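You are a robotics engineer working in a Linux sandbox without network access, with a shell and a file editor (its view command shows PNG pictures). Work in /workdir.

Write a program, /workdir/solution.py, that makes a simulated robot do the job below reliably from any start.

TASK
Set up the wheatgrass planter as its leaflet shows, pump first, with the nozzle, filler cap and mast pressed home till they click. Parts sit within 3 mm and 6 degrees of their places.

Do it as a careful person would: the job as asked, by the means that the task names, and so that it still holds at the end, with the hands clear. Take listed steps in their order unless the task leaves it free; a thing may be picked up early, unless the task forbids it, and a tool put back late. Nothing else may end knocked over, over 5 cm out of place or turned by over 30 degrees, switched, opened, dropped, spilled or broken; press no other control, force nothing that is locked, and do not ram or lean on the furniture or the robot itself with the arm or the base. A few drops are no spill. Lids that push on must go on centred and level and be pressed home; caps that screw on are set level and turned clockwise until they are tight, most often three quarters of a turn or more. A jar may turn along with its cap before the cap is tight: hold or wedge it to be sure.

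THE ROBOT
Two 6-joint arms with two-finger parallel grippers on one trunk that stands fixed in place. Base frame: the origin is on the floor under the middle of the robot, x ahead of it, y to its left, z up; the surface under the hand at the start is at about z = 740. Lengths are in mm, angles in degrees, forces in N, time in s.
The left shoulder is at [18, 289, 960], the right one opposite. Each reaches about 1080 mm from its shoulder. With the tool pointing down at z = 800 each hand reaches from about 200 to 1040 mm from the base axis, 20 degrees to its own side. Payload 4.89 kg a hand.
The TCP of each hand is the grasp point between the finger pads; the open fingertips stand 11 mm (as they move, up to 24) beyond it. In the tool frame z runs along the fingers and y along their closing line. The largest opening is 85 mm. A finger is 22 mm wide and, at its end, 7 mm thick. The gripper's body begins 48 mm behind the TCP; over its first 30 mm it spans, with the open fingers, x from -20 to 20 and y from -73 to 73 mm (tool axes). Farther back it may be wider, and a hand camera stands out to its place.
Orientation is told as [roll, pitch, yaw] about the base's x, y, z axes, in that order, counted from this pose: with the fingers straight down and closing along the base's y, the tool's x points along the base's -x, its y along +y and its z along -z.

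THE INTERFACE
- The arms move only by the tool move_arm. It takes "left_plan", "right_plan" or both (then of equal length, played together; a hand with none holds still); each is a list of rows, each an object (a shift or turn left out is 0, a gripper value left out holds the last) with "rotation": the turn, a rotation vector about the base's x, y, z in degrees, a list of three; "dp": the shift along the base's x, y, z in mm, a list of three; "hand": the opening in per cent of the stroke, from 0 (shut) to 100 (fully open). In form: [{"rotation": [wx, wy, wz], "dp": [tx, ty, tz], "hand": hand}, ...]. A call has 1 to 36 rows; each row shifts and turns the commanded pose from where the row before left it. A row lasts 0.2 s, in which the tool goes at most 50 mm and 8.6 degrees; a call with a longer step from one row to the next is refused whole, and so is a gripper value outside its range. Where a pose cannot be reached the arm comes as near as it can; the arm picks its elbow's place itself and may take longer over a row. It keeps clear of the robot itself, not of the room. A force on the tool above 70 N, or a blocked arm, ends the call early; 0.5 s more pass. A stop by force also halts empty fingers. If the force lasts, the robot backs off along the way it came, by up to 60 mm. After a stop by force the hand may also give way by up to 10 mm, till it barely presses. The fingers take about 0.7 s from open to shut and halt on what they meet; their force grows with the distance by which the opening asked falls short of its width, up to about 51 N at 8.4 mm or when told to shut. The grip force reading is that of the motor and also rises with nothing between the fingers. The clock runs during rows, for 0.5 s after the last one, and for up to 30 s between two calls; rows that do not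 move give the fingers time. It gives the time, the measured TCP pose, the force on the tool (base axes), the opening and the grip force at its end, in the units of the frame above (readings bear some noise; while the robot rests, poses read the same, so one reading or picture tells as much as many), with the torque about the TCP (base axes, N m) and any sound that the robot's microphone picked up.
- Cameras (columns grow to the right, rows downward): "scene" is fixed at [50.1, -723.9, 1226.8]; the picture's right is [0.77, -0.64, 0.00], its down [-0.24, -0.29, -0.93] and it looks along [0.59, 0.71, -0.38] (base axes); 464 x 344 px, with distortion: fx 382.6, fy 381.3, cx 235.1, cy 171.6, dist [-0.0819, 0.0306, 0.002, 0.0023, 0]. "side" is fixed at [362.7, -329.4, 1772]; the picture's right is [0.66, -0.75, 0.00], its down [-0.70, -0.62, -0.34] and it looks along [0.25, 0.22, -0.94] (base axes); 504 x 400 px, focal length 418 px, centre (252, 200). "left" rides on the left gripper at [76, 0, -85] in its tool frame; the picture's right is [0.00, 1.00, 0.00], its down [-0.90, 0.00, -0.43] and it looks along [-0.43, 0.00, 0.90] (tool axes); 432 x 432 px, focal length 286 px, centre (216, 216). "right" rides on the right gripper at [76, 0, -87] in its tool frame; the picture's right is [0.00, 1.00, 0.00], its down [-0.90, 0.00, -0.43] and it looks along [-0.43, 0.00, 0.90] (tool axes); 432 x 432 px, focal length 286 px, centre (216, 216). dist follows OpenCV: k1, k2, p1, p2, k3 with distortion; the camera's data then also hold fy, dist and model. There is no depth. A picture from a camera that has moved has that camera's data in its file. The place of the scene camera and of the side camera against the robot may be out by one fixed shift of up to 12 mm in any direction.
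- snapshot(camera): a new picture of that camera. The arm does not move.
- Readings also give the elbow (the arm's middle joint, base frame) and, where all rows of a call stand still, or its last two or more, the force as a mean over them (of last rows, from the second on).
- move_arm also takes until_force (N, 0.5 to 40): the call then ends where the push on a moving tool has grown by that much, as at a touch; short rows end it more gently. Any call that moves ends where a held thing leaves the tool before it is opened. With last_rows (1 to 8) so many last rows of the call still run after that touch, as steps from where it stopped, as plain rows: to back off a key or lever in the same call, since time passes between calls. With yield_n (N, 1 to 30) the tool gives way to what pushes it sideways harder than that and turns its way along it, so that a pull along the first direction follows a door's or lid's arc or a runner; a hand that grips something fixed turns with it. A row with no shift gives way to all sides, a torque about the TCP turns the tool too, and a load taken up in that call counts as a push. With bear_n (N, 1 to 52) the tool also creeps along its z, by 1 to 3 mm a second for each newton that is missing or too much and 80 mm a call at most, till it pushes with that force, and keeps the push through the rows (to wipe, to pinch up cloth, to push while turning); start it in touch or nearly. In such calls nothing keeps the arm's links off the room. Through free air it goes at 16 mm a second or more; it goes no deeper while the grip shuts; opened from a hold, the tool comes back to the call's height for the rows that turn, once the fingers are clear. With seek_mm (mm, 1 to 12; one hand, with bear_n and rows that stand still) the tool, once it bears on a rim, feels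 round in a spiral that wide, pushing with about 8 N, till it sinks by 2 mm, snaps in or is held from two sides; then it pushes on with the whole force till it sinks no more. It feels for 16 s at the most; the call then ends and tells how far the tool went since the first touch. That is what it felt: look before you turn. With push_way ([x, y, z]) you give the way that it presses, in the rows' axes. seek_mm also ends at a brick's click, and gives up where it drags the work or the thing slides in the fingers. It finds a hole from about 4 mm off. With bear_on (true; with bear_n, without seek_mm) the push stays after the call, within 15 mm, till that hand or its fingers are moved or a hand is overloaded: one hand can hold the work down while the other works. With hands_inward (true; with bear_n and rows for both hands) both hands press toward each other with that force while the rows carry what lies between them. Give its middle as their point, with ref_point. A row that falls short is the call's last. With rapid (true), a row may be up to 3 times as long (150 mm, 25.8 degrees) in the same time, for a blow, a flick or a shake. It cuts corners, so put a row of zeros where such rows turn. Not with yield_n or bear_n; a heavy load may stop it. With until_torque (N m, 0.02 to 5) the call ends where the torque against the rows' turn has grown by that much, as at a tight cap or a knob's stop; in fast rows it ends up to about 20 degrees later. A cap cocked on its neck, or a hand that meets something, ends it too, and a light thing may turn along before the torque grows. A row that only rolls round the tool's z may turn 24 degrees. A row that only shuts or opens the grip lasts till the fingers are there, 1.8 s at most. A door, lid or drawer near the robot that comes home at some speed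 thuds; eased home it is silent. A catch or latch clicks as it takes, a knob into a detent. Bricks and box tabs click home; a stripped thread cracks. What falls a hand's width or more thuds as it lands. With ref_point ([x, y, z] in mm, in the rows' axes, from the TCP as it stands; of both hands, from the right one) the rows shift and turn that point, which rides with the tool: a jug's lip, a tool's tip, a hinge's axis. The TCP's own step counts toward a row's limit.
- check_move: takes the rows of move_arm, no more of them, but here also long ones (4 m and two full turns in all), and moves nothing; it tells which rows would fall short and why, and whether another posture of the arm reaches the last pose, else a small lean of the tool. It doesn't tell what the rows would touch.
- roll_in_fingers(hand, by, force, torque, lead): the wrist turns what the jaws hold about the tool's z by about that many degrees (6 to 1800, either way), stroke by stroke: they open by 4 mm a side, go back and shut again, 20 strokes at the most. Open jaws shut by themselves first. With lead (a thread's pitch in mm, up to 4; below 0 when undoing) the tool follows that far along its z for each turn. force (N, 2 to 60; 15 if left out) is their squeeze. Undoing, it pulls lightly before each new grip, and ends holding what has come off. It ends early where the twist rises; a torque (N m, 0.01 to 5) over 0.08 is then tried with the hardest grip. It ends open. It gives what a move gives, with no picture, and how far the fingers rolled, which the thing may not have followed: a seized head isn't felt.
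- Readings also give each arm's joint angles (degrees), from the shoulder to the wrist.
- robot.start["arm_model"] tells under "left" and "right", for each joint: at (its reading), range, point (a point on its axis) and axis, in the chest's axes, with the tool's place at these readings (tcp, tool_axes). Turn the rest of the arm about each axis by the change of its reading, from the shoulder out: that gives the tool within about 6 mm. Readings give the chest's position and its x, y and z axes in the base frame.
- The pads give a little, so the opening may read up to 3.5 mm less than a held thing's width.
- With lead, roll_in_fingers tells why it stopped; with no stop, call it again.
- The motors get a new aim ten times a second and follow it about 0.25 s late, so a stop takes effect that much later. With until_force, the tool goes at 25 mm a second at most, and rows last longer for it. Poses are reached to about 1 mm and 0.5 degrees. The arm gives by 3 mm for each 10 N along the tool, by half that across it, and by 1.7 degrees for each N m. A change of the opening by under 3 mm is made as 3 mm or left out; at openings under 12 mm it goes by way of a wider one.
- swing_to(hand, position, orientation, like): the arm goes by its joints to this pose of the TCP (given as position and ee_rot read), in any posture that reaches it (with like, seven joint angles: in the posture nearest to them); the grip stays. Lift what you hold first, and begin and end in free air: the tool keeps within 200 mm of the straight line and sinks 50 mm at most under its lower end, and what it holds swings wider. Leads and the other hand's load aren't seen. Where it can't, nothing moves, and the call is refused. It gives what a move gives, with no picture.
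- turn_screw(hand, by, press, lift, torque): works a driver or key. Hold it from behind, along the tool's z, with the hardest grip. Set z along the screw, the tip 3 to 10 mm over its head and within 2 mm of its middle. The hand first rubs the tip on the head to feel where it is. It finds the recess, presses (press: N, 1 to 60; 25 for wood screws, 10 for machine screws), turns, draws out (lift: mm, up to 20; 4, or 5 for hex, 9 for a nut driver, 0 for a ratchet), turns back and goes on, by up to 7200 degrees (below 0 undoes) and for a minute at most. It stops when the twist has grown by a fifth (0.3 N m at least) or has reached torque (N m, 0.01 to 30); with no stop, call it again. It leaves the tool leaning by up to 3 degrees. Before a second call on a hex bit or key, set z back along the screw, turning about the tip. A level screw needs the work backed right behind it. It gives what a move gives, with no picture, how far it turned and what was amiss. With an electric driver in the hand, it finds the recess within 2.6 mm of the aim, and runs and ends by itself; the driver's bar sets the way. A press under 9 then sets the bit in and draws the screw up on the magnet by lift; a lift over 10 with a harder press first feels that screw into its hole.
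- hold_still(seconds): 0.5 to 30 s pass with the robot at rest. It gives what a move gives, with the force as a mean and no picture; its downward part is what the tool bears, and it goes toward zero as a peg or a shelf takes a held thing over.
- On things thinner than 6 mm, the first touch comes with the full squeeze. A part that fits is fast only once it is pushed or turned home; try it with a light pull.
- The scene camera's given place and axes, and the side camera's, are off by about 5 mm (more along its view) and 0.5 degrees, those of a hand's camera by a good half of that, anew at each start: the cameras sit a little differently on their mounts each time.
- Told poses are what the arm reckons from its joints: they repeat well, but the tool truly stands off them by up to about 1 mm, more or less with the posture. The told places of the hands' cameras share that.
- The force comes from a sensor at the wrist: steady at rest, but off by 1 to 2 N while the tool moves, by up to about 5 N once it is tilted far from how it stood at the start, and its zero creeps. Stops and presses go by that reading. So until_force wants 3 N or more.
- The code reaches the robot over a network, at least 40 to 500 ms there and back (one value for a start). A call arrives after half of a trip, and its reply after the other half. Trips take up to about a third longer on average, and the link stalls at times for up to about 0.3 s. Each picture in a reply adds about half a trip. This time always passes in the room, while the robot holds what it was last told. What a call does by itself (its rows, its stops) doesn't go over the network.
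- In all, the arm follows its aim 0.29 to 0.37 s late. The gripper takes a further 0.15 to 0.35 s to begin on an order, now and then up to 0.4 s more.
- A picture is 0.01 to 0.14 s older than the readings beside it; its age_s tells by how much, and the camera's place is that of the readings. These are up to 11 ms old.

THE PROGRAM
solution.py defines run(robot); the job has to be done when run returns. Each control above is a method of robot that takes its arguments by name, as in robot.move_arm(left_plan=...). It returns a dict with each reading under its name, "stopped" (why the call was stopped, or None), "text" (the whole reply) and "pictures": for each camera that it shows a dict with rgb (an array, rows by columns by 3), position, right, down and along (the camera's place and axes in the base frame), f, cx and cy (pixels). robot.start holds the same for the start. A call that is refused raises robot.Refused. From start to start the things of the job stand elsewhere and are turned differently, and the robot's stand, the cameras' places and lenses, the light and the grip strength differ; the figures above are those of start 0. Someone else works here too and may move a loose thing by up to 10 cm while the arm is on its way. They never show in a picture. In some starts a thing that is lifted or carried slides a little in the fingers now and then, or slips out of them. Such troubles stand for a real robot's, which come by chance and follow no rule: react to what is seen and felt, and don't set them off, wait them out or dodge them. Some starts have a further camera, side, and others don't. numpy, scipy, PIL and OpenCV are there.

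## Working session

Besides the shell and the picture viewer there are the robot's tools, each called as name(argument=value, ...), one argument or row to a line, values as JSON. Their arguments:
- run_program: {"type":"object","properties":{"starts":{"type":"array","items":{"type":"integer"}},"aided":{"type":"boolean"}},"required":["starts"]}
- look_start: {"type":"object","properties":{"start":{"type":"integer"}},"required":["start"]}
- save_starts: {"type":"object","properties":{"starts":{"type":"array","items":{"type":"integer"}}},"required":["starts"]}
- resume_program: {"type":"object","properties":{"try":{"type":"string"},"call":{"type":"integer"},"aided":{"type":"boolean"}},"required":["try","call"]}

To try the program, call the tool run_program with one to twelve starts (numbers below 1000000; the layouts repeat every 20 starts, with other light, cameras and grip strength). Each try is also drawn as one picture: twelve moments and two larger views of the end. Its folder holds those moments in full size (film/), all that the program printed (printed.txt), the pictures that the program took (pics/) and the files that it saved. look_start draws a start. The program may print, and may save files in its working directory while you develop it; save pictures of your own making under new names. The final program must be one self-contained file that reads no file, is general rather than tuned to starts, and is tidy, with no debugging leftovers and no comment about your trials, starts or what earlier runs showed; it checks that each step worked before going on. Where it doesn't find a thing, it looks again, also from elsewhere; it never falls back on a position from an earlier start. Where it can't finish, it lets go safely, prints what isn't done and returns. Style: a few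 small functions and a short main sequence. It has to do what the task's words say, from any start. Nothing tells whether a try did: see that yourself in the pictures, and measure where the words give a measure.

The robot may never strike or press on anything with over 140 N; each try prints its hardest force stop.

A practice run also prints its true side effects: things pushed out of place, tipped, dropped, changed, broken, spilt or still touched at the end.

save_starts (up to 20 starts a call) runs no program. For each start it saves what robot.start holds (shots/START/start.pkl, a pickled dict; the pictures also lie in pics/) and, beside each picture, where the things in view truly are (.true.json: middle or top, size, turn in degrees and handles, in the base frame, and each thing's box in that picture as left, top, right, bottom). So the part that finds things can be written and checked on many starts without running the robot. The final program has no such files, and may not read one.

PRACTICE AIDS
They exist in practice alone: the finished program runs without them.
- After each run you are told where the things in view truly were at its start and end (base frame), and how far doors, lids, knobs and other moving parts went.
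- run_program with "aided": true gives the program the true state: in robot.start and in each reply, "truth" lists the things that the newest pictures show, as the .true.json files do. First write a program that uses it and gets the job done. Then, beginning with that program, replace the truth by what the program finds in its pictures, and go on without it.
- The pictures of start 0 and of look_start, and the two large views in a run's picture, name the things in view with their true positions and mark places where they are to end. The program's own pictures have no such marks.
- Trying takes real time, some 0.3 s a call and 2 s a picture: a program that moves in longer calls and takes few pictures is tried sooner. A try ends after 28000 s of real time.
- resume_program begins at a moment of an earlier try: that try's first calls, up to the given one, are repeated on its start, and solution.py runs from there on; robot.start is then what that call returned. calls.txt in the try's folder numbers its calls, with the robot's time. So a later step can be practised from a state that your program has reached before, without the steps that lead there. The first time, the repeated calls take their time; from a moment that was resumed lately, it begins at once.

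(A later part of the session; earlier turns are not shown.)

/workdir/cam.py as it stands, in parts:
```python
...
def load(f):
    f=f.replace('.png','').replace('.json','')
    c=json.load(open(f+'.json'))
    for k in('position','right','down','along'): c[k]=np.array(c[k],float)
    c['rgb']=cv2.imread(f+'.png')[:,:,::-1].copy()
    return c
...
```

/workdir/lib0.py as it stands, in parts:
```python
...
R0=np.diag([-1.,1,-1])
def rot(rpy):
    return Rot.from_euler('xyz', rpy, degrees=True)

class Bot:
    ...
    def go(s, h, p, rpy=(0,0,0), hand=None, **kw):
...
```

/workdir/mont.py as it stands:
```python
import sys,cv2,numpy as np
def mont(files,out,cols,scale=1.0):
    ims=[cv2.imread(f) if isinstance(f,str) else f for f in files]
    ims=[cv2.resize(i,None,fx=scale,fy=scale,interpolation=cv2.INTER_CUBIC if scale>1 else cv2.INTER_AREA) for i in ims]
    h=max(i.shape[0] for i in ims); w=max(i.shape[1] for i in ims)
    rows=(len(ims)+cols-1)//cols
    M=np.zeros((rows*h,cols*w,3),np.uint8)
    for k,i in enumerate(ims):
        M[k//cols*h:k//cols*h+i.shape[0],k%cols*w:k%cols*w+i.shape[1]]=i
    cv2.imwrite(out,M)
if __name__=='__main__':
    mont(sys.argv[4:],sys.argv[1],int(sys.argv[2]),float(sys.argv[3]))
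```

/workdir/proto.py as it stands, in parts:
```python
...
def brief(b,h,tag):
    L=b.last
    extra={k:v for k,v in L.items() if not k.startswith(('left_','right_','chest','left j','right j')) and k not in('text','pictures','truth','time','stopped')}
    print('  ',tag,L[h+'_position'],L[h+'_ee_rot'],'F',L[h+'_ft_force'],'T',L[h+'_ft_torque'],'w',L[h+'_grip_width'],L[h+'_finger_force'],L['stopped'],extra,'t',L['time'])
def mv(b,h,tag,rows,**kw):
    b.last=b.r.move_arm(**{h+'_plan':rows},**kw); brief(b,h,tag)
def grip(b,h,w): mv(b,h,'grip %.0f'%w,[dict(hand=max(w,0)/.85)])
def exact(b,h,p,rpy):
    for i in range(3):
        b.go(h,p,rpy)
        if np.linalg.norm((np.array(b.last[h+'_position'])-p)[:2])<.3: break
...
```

View /workdir/v/a.png

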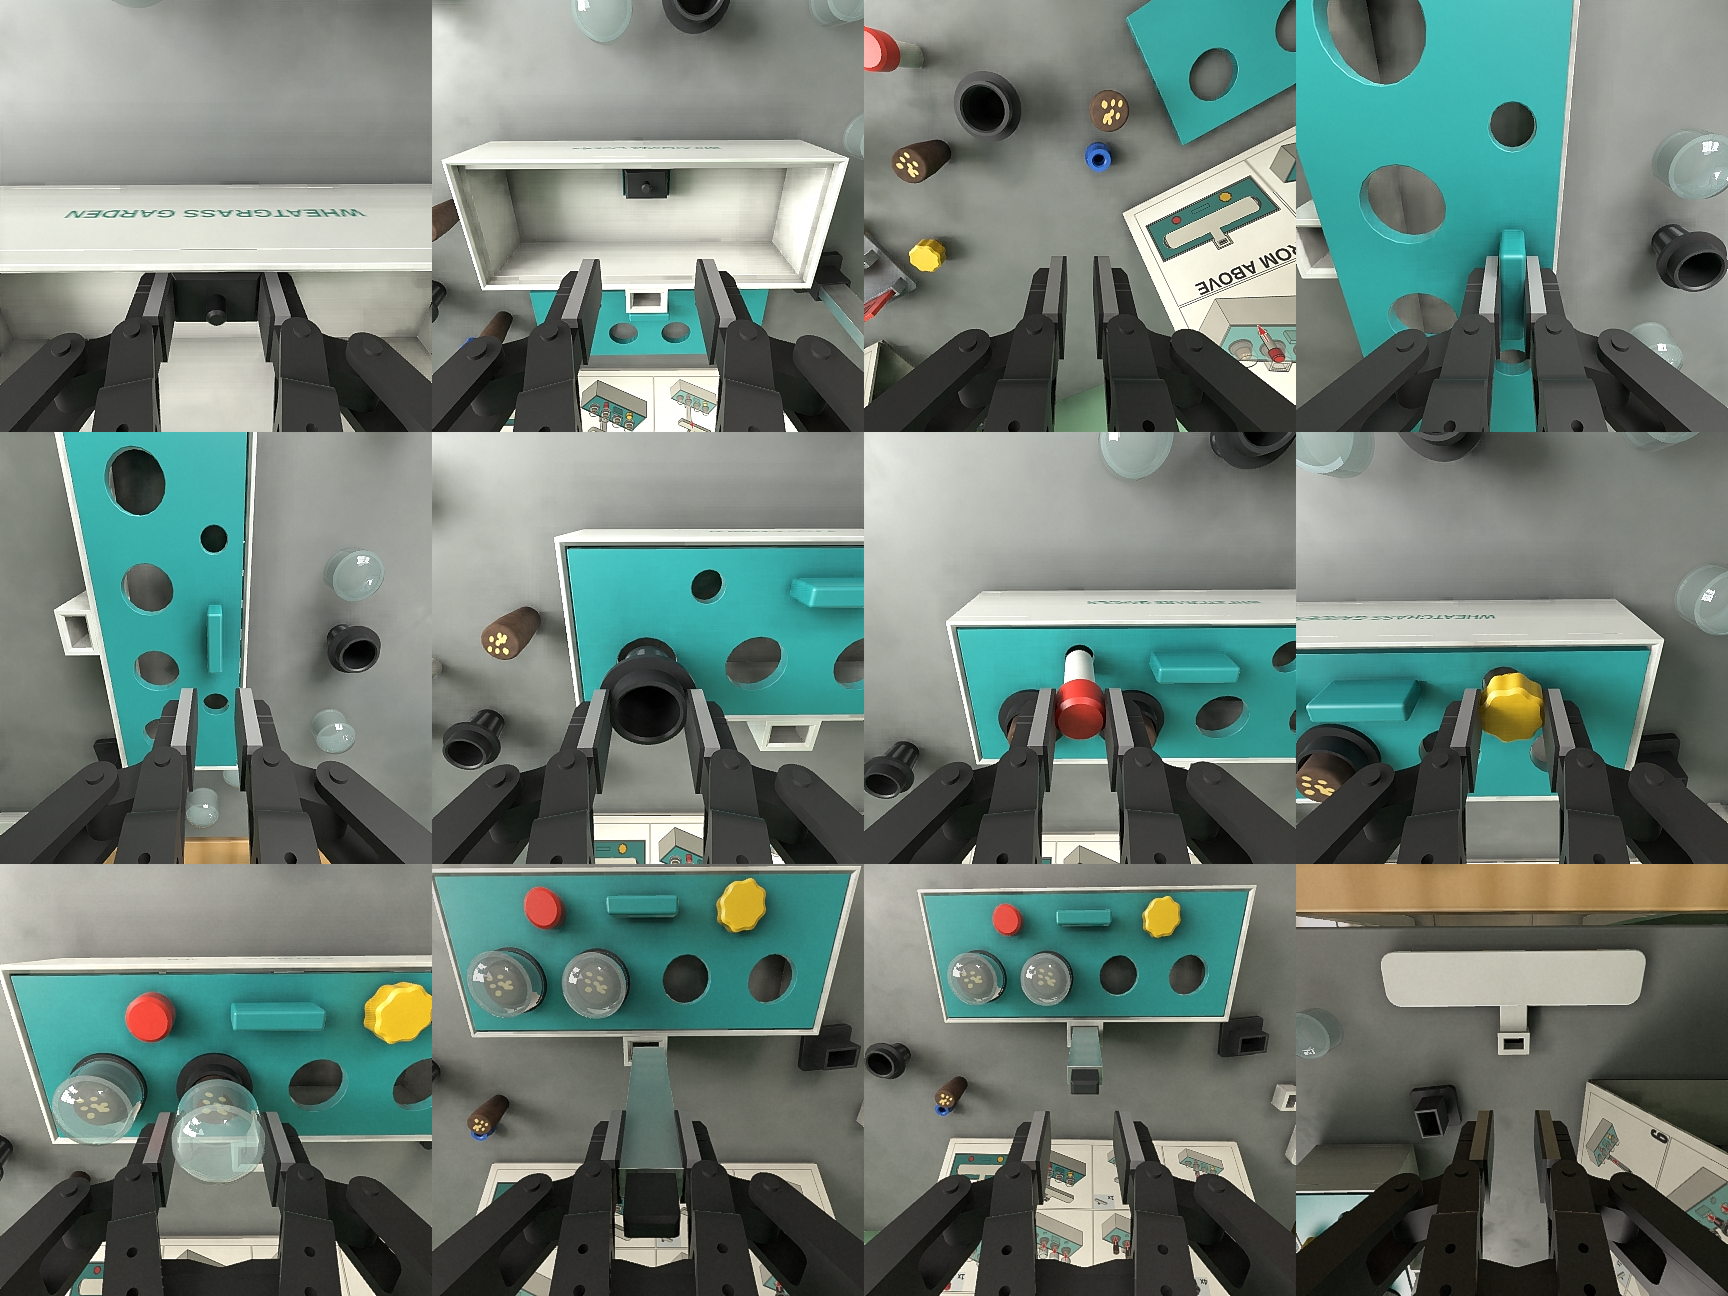

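```bash
cd /workdir; sed -n 18,30p runs/005_start0/calls.txt; grep -n "823\|794.3" runs/005_start0/printed.txt | cut -c1-200 | grep -v "^.\{0,4\}{"; tail -22 runs/005_start0/calls.txt | head -14
cat lib0.py proto.py > solution.py; cat >> solution.py <<'E'
def run(robot):
    b=Bot(robot); h='right'
    b.last=robot.hold_still(seconds=.5); brief(b,h,'start')
    robot.snapshot(camera=h)
    b.go(h,[823,-221,900],(0,0,-30),hand=37.5/.85); robot.snapshot(camera=h)
    b.go(h,[823,-221,800],(0,0,-30)); robot.snapshot(camera=h)
    exact(b,h,[823,-221,771],(0,0,-30)); robot.snapshot(camera=h)
    grip(b,h,12.5); robot.snapshot(camera=h)
    b.go(h,[823,-221,900],(0,0,-30)); robot.snapshot(camera=h)
E
```

```text
18 23.3 s move_arm
19 24.9 s move_arm
20 24.9 s snapshot
21 27.4 s move_arm
22 28.9 s move_arm
23 29.9 s move_arm
24 30.9 s move_arm
25 32.3 s move_arm
26 33.9 s move_arm
27 35.2 s move_arm
28 35.3 s snapshot
29 37.8 s move_arm
30 39.1 s move_arm
20:right [ 823 -221  900] (0, 0, -30) -> [823.8, -220.6, 900.8] [0.0, 0.3, -30.0] None 27.4
21:right [ 823. -221.  771.] (0, 0, -30) -> [823.0, -220.6, 771.0] [-0.1, -0.3, -30.0] None 28.9
22:right [ 823. -221.  771.] (0, 0, -30) -> [822.9, -220.6, 771.0] [-0.1, -0.3, -30.0] None 29.9
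23:right [ 823. -221.  771.] (0, 0, -30) -> [823.0, -220.7, 771.0] [0.0, 0.2, -30.0] None 30.9
24:   grip 12 [823.3, -221.2, 771.1] [0.3, 0.1, -30.0] F [0.6, 0.5, -0.1] T [-0.08, 0.08, 0.01] w 12.0 0.0 None {} t 32.3
25:right [ 823 -221  900] (0, 0, -30) -> [822.5, -221.3, 899.8] [-0.1, 0.0, -30.0] None 33.9
84:   TRUTH [('black net pot', [638.0, -95.0, 801.0], 84.0, 0, [780.0, 823.0])]
100:   TRUTH [('teal planter deck', [625.0, 1.0, 817.0], -90.0, 0, [802.0, 832.0]), ('black net pot', [640.0, -31.0, 801.0], -142.0, 0, [780.0, 823.0])]
114:   TRUTH [('black net pot', [638.0, -94.0, 801.0], 84.0, 0, [780.0, 823.0]), ('brown seed pod', [638.0, -95.0, 807.0], 9.0, 0, [783.0, 832.0])]
130:   TRUTH [('teal planter deck', [625.0, 1.0, 817.0], -90.0, 0, [802.0, 832.0]), ('black net pot', [639.0, -30.0, 801.0], -142.0, 0, [780.0, 823.0]), ('brown seed pod', [638.0, -29.0, 807.0], -21.0
203:   bottom at 823.3415083751834
220:   TRUTH [('black net pot', [638.0, -96.0, 801.0], 85.0, 0, [780.0, 823.0]), ('brown seed pod', [639.0, -97.0, 807.0], 10.0, 0, [783.0, 832.0]), ('clear dome', [638.0, -96.0, 830.0], 100.0, 0, [81
249:   TRUTH [('teal planter deck', [623.0, -3.0, 817.0], -90.0, 0, [802.0, 832.0]), ('black net pot', [638.0, -36.0, 801.0], -142.0, 0, [780.0, 823.0]), ('brown seed pod', [638.0, -35.0, 807.0], -20.
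283:left [ 794.3  264.6 1000. ] (0, 0, -90) -> [794.7, 264.7, 999.1] [-0.3, 0.0, -90.1] None 334.4
284:left [794.3 264.6 768.6] (0, 0, -90) -> [793.9, 264.7, 768.8] [0.1, 0.1, -90.1] None 336.3
285:left [794.3 264.6 768.6] (0, 0, -90) -> [794.1, 264.8, 769.1] [0.1, 0.1, -90.0] None 337.3
287:left [ 794.3  264.6 1000. ] (0, 0, -90) -> [794.3, 264.6, 916.4] [0.2, 0.1, -90.0] stopped in row 4 (left hand): the held thing left the tool; the commanded pose is now the measured one 340.6
205 304.4 s snapshot
206 306.2 s move_arm
207 326.8 s move_arm
208 329.5 s move_arm
209 330.9 s move_arm
210 331.0 s snapshot
211 334.4 s move_arm
212 336.3 s move_arm
213 337.3 s move_arm
214 339.1 s move_arm
215 340.6 s move_arm
216 341.9 s move_arm
217 342.0 s snapshot
218 345.2 s move_arm
```

resume_program(
  try="runs/005_start0",
  call=19,
)

```text
start 0: the program ran to its end; ended at 35 s after 12 calls; force stops 0; side effects: none; picture: runs/006_start0/film.png
truly, at the start (base frame, mm): black water pump middle [916.0, -299.0, 759.0], turned 27.0 degrees; teal planter deck middle [785.0, 3.0, 755.0], turned -89.0 degrees; black net pot middle [468.0, 34.0, 761.0], turned 0.0 degrees; brown seed pod middle [779.0, -173.0, 764.0], turned -129.0 degrees; clear dome middle [474.0, -30.0, 757.0], turned -103.0 degrees; black net pot middle [445.0, -251.0, 761.0], turned 84.0 degrees; brown seed pod middle [453.0, -172.0, 764.0], turned 107.0 degrees; clear dome middle [611.0, 273.0, 757.0], turned -12.0 degrees; black net pot middle [537.0, -279.0, 761.0], turned -142.0 degrees; brown seed pod middle [634.0, -190.0, 764.0], turned 69.0 degrees; clear dome middle [462.0, 145.0, 757.0], turned 100.0 degrees; black net pot middle [736.0, -244.0, 761.0], turned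 17.0 degrees; brown seed pod middle [740.0, -310.0, 764.0], turned -84.0 degrees; clear dome middle [565.0, 199.0, 757.0], turned -98.0 degrees; red level float middle [677.0, -279.0, 767.0], turned -80.0 degrees; white lamp hood middle [794.0, 298.0, 750.0], turned -180.0 degrees
truly, at the end (base frame, mm): black water pump middle [601.0, 0.0, 764.0], turned 90.0 degrees; teal planter deck middle [785.0, 3.0, 755.0], turned -89.0 degrees; black net pot middle [468.0, 34.0, 761.0], turned 0.0 degrees; brown seed pod middle [779.0, -173.0, 764.0], turned -129.0 degrees; clear dome middle [474.0, -30.0, 757.0], turned -103.0 degrees; black net pot middle [445.0, -251.0, 761.0], turned 84.0 degrees; brown seed pod middle [453.0, -172.0, 764.0], turned 107.0 degrees; clear dome middle [611.0, 273.0, 757.0], turned -12.0 degrees; black net pot middle [537.0, -279.0, 761.0], turned -142.0 degrees; brown seed pod middle [634.0, -190.0, 764.0], turned 69.0 degrees; clear dome middle [462.0, 145.0, 757.0], turned 100.0 degrees; black net pot middle [736.0, -244.0, 761.0], turned 17.0 degrees; brown seed pod middle [740.0, -310.0, 764.0], turned -84.0 degrees; clear dome middle [565.0, 199.0, 757.0], turned -98.0 degrees; red level float middle [677.0, -279.0, 767.0], turned -80.0 degrees; white lamp hood middle [794.0, 298.0, 750.0], turned -180.0 degrees
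   start [601.2, 0.8, 919.8] [0.0, 0.4, 0.0] F [0.2, 0.4, -0.3] T [-0.06, 0.02, -0.01] w 42.8 0.0 None {} t 25.9
right [ 823 -221  900] (0, 0, -30) -> [822.5, -221.5, 899.2] [-0.2, -0.2, -30.0] None 28.5
right [ 823 -221  800] (0, 0, -30) -> [823.4, -220.1, 800.6] [0.4, 0.1, -30.0] None 30.0
right [ 823 -221  771] (0, 0, -30) -> [823.0, -221.0, 770.5] [-0.1, 0.2, -30.0] None 31.1
   grip 12 [822.9, -221.0, 770.4] [-0.1, 0.2, -30.0] F [0.1, 0.3, 0.4] T [-0.05, 0.01, 0.02] w 12.0 0.1 None {} t 32.6
right [ 823 -221  900] (0, 0, -30) -> [823.1, -221.2, 899.8] [-0.2, -0.3, -30.0] None 34.4
```

```bash
cd /workdir; python3 mont.py v/a.png 4 1 $(ls runs/006_start0/pics/*right.png | tail -6) runs/005_start0/pics/013_right.png runs/005_start0/pics/000_right.png; ls runs/006_start0/pics/*.png
```

```text
runs/006_start0/pics/026_right.png
runs/006_start0/pics/029_right.png
runs/006_start0/pics/031_right.png
runs/006_start0/pics/033_right.png
runs/006_start0/pics/035_right.png
runs/006_start0/pics/038_right.png
```

View /workdir/v/a.png

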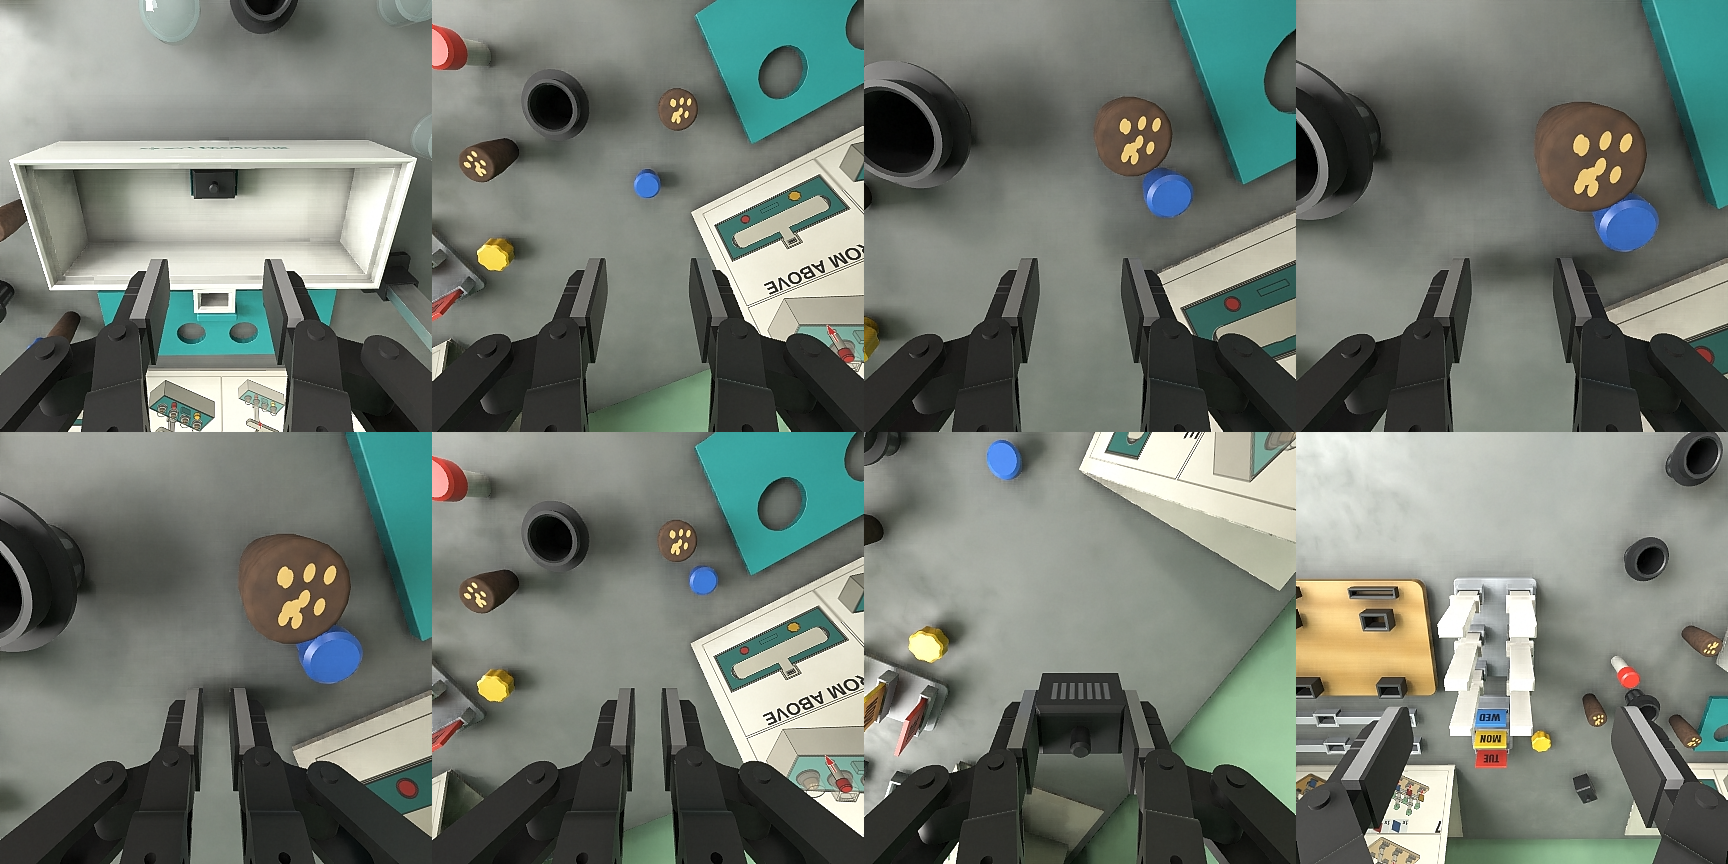

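```bash
cd /workdir
cat lib0.py proto.py > solution.py; cat >> solution.py <<'E'
def run(robot):
    b=Bot(robot); h='left'
    b.last=robot.hold_still(seconds=.5); brief(b,h,'start')
    for f in (15,25,35,45,52):
        mv(b,h,'bear %d'%f,[{}]*8,bear_n=f)
    grip(b,h,31)
    p=b.last['left_position']
    b.go(h,[p[0],p[1],1000]); robot.snapshot(camera=h)
    b.go(h,[p[0]-60,p[1],960]); robot.snapshot(camera=h)
    b.go(h,[p[0]-60,p[1],1000])
    b.go(h,[794.3,264.6,1000],(0,0,-90),hand=45/.85)
    exact(b,h,[794.3,264.6,767],(0,0,-90)); robot.snapshot(camera=h)
    grip(b,h,0)
    for dz in (5,10,20,40,80,80):
        p=b.last['left_position']
        b.go(h,[794.3,264.6,p[2]+dz],(0,0,-90)); brief(b,h,'lift'); r=robot.snapshot(camera=h)
        print([t for t in r['truth'] if 'hood' in t['name']])
E
```

```text
(no output)
```

resume_program(
  try="runs/005_start0",
  call=206,
  aided=true,
)

```text
start 0: the program ran to its end; ended at 351 s after 28 calls; force stops 0; side effects: none; picture: runs/007_start0/film.png
truly, at the start (base frame, mm): black water pump middle [916.0, -299.0, 759.0], turned 27.0 degrees; teal planter deck middle [785.0, 3.0, 755.0], turned -89.0 degrees; black net pot middle [468.0, 34.0, 761.0], turned 0.0 degrees; brown seed pod middle [779.0, -173.0, 764.0], turned -129.0 degrees; clear dome middle [474.0, -30.0, 757.0], turned -103.0 degrees; black net pot middle [445.0, -251.0, 761.0], turned 84.0 degrees; brown seed pod middle [453.0, -172.0, 764.0], turned 107.0 degrees; clear dome middle [611.0, 273.0, 757.0], turned -12.0 degrees; black net pot middle [537.0, -279.0, 761.0], turned -142.0 degrees; brown seed pod middle [634.0, -190.0, 764.0], turned 69.0 degrees; clear dome middle [462.0, 145.0, 757.0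], turned 100.0 degrees; black net pot middle [736.0, -244.0, 761.0], turned 17.0 degrees; brown seed pod middle [740.0, -310.0, 764.0], turned -84.0 degrees; clear dome middle [565.0, 199.0, 757.0], turned -98.0 degrees; red level float middle [677.0, -279.0, 767.0], turned -80.0 degrees; white lamp hood middle [794.0, 298.0, 750.0], turned -180.0 degrees
truly, at the end (base frame, mm): black water pump middle [601.0, 3.0, 764.0], turned 91.0 degrees; teal planter deck middle [626.0, 2.0, 817.0], turned -90.0 degrees; black net pot middle [468.0, 34.0, 761.0], turned 0.0 degrees; brown seed pod middle [779.0, -173.0, 764.0], turned -129.0 degrees; clear dome middle [474.0, -30.0, 757.0], turned -103.0 degrees; black net pot middle [640.0, -94.0, 801.0], turned 85.0 degrees; brown seed pod middle [641.0, -93.0, 807.0], turned 18.0 degrees; clear dome middle [611.0, 273.0, 757.0], turned -12.0 degrees; black net pot middle [639.0, -31.0, 801.0], turned -135.0 degrees; brown seed pod middle [638.0, -30.0, 807.0], turned -13.0 degrees; clear dome middle [641.0, -93.0, 830.0], turned 100.0 degrees; black net pot middle [736.0, -244.0, 761.0], turned 17.0 degrees; brown seed pod middle [740.0, -310.0, 764.0], turned -84.0 degrees; clear dome middle [639.0, -31.0, 830.0], turned -98.0 degrees; red level float middle [594.0, -62.0, 799.0], turned -79.0 degrees; white lamp hood middle [803.0, 256.0, 750.0], turned 173.0 degrees
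 -0.12, 0.01] w 28.8 50.8 None {} t 342.9
left [794.3 264.6 771.8] (0, 0, -90) -> [794.2, 264.8, 771.5] [0.2, 0.0, -90.1] None 343.9
   lift [794.2, 264.8, 771.5] [0.2, 0.0, -90.1] F [-0.2, -0.2, -1.3] T [0.0, -0.03, -0.02] w 28.8 50.7 None {} t 343.9
[{'name': 'white lamp hood', 'centre': [794.0, 298.0, 755.0], 'size': [220.0, 87.0, 21.0], 'yaw': -180.0, 'tilt': 1, 'foot_top_z': [744.0, 766.0]}]
left [794.3 264.6 781.5] (0, 0, -90) -> [794.9, 264.0, 781.7] [0.1, -0.1, -89.6] None 345.1
   lift [794.9, 264.0, 781.7] [0.1, -0.1, -89.6] F [0.2, -0.1, -1.1] T [0.0, 0.02, -0.01] w 28.8 51.3 None {} t 345.1
[{'name': 'white lamp hood', 'centre': [795.0, 297.0, 765.0], 'size': [220.0, 87.0, 21.0], 'yaw': -179.0, 'tilt': 1, 'foot_top_z': [754.0, 777.0]}]
left [794.3 264.6 801.7] (0, 0, -90) -> [793.7, 265.2, 801.6] [-0.2, 0.1, -90.1] None 346.2
   lift [793.7, 265.2, 801.6] [-0.2, 0.1, -90.1] F [-0.3, -0.4, -1.2] T [0.03, -0.07, -0.02] w 28.8 51.0 None {} t 346.2
[{'name': 'white lamp hood', 'centre': [794.0, 298.0, 785.0], 'size': [220.0, 87.0, 21.0], 'yaw': -180.0, 'tilt': 0, 'foot_top_z': [775.0, 796.0]}]
left [794.3 264.6 841.6] (0, 0, -90) -> [794.7, 264.3, 841.8] [0.2, -0.3, -90.1] None 347.5
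   lift [794.7, 264.3, 841.8] [0.2, -0.3, -90.1] F [-0.1, -0.3, -1.4] T [0.0, -0.01, -0.01] w 28.8 50.6 None {} t 347.5
[{'name': 'white lamp hood', 'centre': [795.0, 298.0, 825.0], 'size': [220.0, 87.0, 21.0], 'yaw': -180.0, 'tilt': 1, 'foot_top_z': [814.0, 837.0]}]
left [794.3 264.6 921.8] (0, 0, -90) -> [794.1, 265.0, 921.3] [0.0, 0.1, -90.1] stopped in row 3 (left hand): the held thing left the tool; the commanded pose is now the measured one 348.9
   lift [794.1, 265.0, 921.3] [0.0, 0.1, -90.1] F [-0.8, -0.6, -0.4] T [0.11, -0.12, -0.01] w 0.0 41.7 stopped in row 3 (left hand): the held thing left the tool; the commanded pose is now the measured one {'stopped in row 3 (left hand)': 'the held thing left the tool; the commanded pose is now the measured one'} t 348.9
[{'name': 'white lamp hood', 'centre': [803.0, 256.0, 750.0], 'size': [220.0, 87.0, 21.0], 'yaw': 173.0, 'tilt': 0, 'foot_top_z': [740.0, 761.0]}]
left [ 794.3  264.6 1001.3] (0, 0, -90) -> [794.3, 265.2, 1001.4] [0.0, 0.1, -90.1] None 350.4
   lift [794.3, 265.2, 1001.4] [0.0, 0.1, -90.1] F [-0.3, -0.4, -0.4] T [0.06, -0.04, -0.02] w 0.0 40.8 None {} t 350.4
[{'name': 'white lamp hood', 'centre': [803.0, 256.0, 750.0], 'size': [220.0, 87.0, 21.0], 'yaw': 173.0, 'tilt': 0, 'foot_top_z': [740.0, 761.0]}]
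```

```bash
cd /workdir; grep -E "bear|start|grip" runs/007_start0/printed.txt | cut -c1-330; python3 mont.py v/a.png 4 1 $(ls runs/007_start0/pics/*left.png | sed -n '1p;2p;7p;8p'); ls runs/007_start0/pics/*.png | wc -l
```

```text
   start [692.5, 2.2, 923.2] [0.0, 0.4, 0.3] F [0.4, 0.6, 0.1] T [0.1, -0.03, -0.01] w 24.0 41.3 None {} t 317.5
   bear 15 [692.2, 2.6, 907.6] [0.3, 0.3, 0.3] F [-0.5, 3.6, 1.1] T [0.4, -0.02, -0.02] w 24.0 41.3 None {} t 319.9
   bear 25 [693.0, 2.9, 890.5] [0.0, 0.2, 0.2] F [-0.9, 5.0, 21.8] T [0.39, 0.12, -0.04] w 24.0 41.9 None {'heard': 'snap'} t 322.2
   bear 35 [693.0, 2.8, 890.3] [-0.1, -0.3, 0.2] F [-4.6, 8.0, 35.2] T [0.4, 0.08, -0.03] w 24.0 41.7 None {} t 324.6
   bear 45 [693.5, 2.8, 881.5] [-0.1, -0.5, 0.2] F [-4.4, 7.5, 43.7] T [0.34, 0.09, -0.04] w 24.0 41.2 None {} t 327.0
   bear 52 [693.6, 2.8, 881.5] [-0.1, -0.5, 0.2] F [-5.5, 8.3, 51.5] T [0.39, 0.23, -0.03] w 24.0 40.7 None {} t 329.4
   grip 31 [693.5, 2.9, 881.8] [-0.1, -0.5, 0.2] F [0.1, 0.1, 0.9] T [-0.01, 0.01, 0.0] w 30.8 0.0 None {} t 332.1
   grip 0 [794.3, 264.9, 766.8] [-0.2, 0.3, -90.1] F [-0.4, -0.5, 0.5] T [0.09, -0.12, 0.01] w 28.8 50.8 None {} t 342.9
9
```

View /workdir/v/a.png

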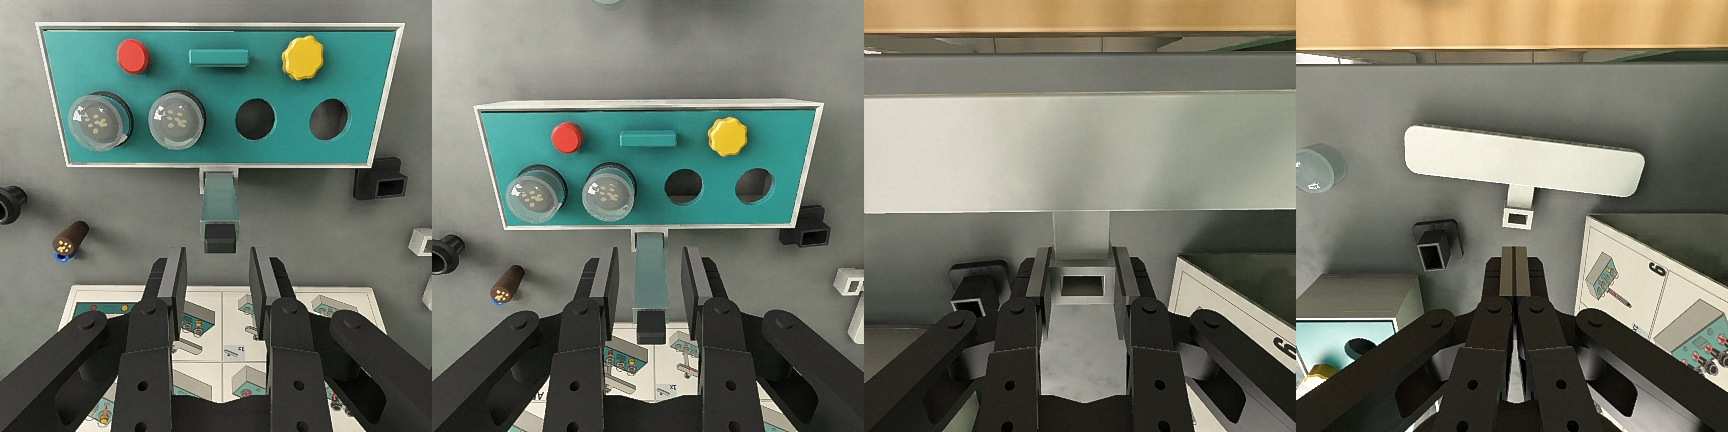

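```bash
cd /workdir
python3 - <<'E'
import pickle,numpy as np
for s in range(20):
    d=pickle.load(open(f'shots/{s}/start.pkl','rb'));P=d['pictures']
    print(s,d['left_position'],d['left_ee_rot'],d['right_position'],d['right_ee_rot'],P['left']['f'],P['left']['rgb'].shape[:2],'dist' in P['left'],P['right']['f'],'dist' in P['right'],d['chest position'],d['arm_model']['left']['point'][0])
E
cat lib0.py > solution.py; cat >> solution.py <<'E'
import json
def run(robot):
    b=Bot(robot); T=list(robot.start['truth'])
    meta=[]
    def snap(h,tag):
        r=robot.snapshot(camera=h)
        meta.append(dict(h=h,tag=tag,p=b.last[h+'_position'],r=b.last[h+'_ee_rot'],w=b.last[h+'_grip_width'],truth=r['truth']))
    deck=[t for t in T if 'deck' in t['name']][0]['centre']
    for h,s in(('left',1),('right',-1)):
        b.go(h,[430,430*s,1040],(0,0,0))
    for h,s in(('left',1),('right',-1)):
        y=50+230*s
        for x,p in((420,0),(600,0),(800,-8)):
            b.go(h,[x,y,1030],(0,p,0)); snap(h,'survey')
        b.go(h,[600,50+40*s,1030],(0,0,0)); snap(h,'survey')
        for rpy,dist in(((0,0,0),300),((0,-28,0),330),((0,0,80),300),((0,0,-80),300),((22*s,0,0),330)):
            R=rot(rpy).as_matrix()@R0
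            cam=np.array([deck[0],deck[1],748])-R@np.array([-.43+.09,0,.9+.043])*dist
            p=cam-R@np.array([76,0,-86])
            b.go(h,p,rpy); snap(h,'calib')
        b.go(h,[430,430*s,1040],(0,0,0))
    json.dump(meta,open('meta.json','w'))
E
```

```text
0 [546.2, 124.5, 1063.6] [0.0, 0.0, 0.1] [570.9, -425.7, 1007.9] [0.0, 0.2, 0.3] 286.0 (432, 432) False 286.0 False [0.0, 0.1, 960.0] [60.0, 420.0, 0.0]
1 [551.6, 98.1, 1089.1] [0.0, 0.0, 0.0] [571.3, -340.5, 1050.2] [0.0, -0.2, 0.1] 286.0 (432, 432) False 286.0 False [0.1, 0.1, 960.2] [60.0, 420.0, 0.0]
2 [531.0, 180.6, 1026.1] [0.0, 0.0, 0.0] [635.6, -284.6, 1022.5] [0.0, -0.1, 0.0] 286.0 (432, 432) False 286.0 False [-0.0, 0.1, 959.8] [60.0, 420.0, 0.0]
3 [655.0, 257.6, 1024.5] [0.0, 0.0, 0.0] [677.5, -378.9, 1007.5] [-0.1, -0.1, 0.1] 286.0 (432, 432) False 286.0 False [0.0, -0.1, 960.1] [60.0, 420.0, 0.0]
4 [657.4, 130.0, 1003.9] [0.0, 0.0, 0.0] [600.3, -369.4, 1002.4] [-0.1, 0.1, 0.1] 286.0 (432, 432) False 286.0 False [-0.0, -0.1, 959.9] [60.0, 420.0, 0.0]
5 [525.9, 193.6, 1016.4] [0.0, 0.1, 0.0] [553.9, -261.4, 1067.5] [0.0, 0.0, 0.0] 286.0 (432, 432) False 286.0 False [0.0, 0.0, 959.9] [60.0, 420.0, 0.0]
6 [534.8, 167.4, 1071.7] [-0.1, -0.1, 0.0] [650.0, -418.1, 1097.9] [0.1, 0.0, 0.0] 286.0 (432, 432) False 286.0 False [0.2, 0.0, 960.0] [60.0, 420.0, 0.0]
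7 [621.0, 249.7, 1082.0] [0.0, 0.0, 0.0] [538.6, -342.8, 1066.1] [0.0, 0.0, 0.2] 286.0 (432, 432) False 286.0 False [-0.0, -0.1, 959.9] [60.0, 420.0, 0.0]
8 [552.1, 96.0, 1008.8] [0.0, 0.0, 0.1] [503.8, -418.9, 998.9] [0.0, 0.1, 0.0] 286.0 (432, 432) False 286.0 False [0.1, 0.1, 960.0] [60.0, 420.0, 0.0]
9 [553.6, 86.3, 1014.3] [0.0, 0.0, 0.1] [582.5, -354.3, 1065.9] [0.1, 0.2, 0.0] 286.0 (432, 432) False 286.0 False [-0.1, 0.1, 960.0] [60.0, 420.0, 0.0]
10 [601.3, 230.8, 1062.0] [0.0, 0.0, 0.0] [581.2, -278.8, 1011.4] [0.0, 0.0, 0.0] 286.0 (432, 432) False 286.0 False [-0.1, -0.2, 960.0] [60.0, 420.0, 0.0]
11 [637.4, 339.9, 1035.7] [0.0, 0.0, 0.1] [645.7, -320.1, 1043.5] [0.0, 0.0, 0.0] 286.0 (432, 432) False 286.0 False [-0.0, 0.1, 960.0] [60.0, 420.0, 0.0]
12 [594.6, 248.4, 1091.7] [0.1, -0.1, 0.1] [658.0, -276.4, 1094.3] [0.0, 0.0, 0.0] 286.0 (432, 432) False 286.0 False [-0.0, 0.0, 960.0] [60.0, 420.0, 0.0]
13 [528.0, 188.1, 1075.3] [0.0, 0.0, 0.0] [553.0, -223.8, 1029.9] [0.0, 0.0, 0.0] 286.0 (432, 432) False 286.0 False [0.1, 0.0, 960.0] [60.0, 420.0, 0.0]
14 [672.9, 304.3, 1038.9] [0.0, 0.1, -0.1] [686.4, -333.4, 1013.0] [0.0, 0.0, -0.1] 286.0 (432, 432) False 286.0 False [0.1, 0.1, 960.1] [60.0, 420.0, 0.0]
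15 [503.1, 245.8, 1061.2] [0.0, 0.1, -0.1] [613.1, -230.7, 1082.7] [0.0, 0.0, 0.0] 286.0 (432, 432) False 286.0 False [0.0, -0.1, 959.9] [60.0, 420.0, 0.0]
16 [602.5, 112.4, 1074.0] [0.0, 0.0, 0.0] [586.4, -370.2, 1009.2] [0.1, 0.1, -0.1] 286.0 (432, 432) False 286.0 False [0.0, 0.2, 960.0] [60.0, 420.0, 0.0]
17 [587.6, 174.7, 1022.7] [0.0, -0.1, -0.1] [632.5, -415.4, 1087.0] [0.0, 0.0, 0.0] 286.0 (432, 432) False 286.0 False [-0.0, 0.0, 960.0] [60.0, 420.0, 0.0]
18 [560.7, 10.3, 1032.4] [0.0, -0.1, -0.1] [528.7, -463.8, 1001.9] [0.0, 0.0, 0.0] 286.0 (432, 432) False 286.0 False [-0.3, -0.1, 960.0] [60.0, 420.0, 0.0]
19 [622.6, 188.9, 1014.8] [0.0, 0.0, 0.0] [615.0, -376.6, 1038.4] [-0.1, 0.0, 0.1] 286.0 (432, 432) False 286.0 False [0.1, -0.1, 960.0] [60.0, 420.0, 0.0]
```

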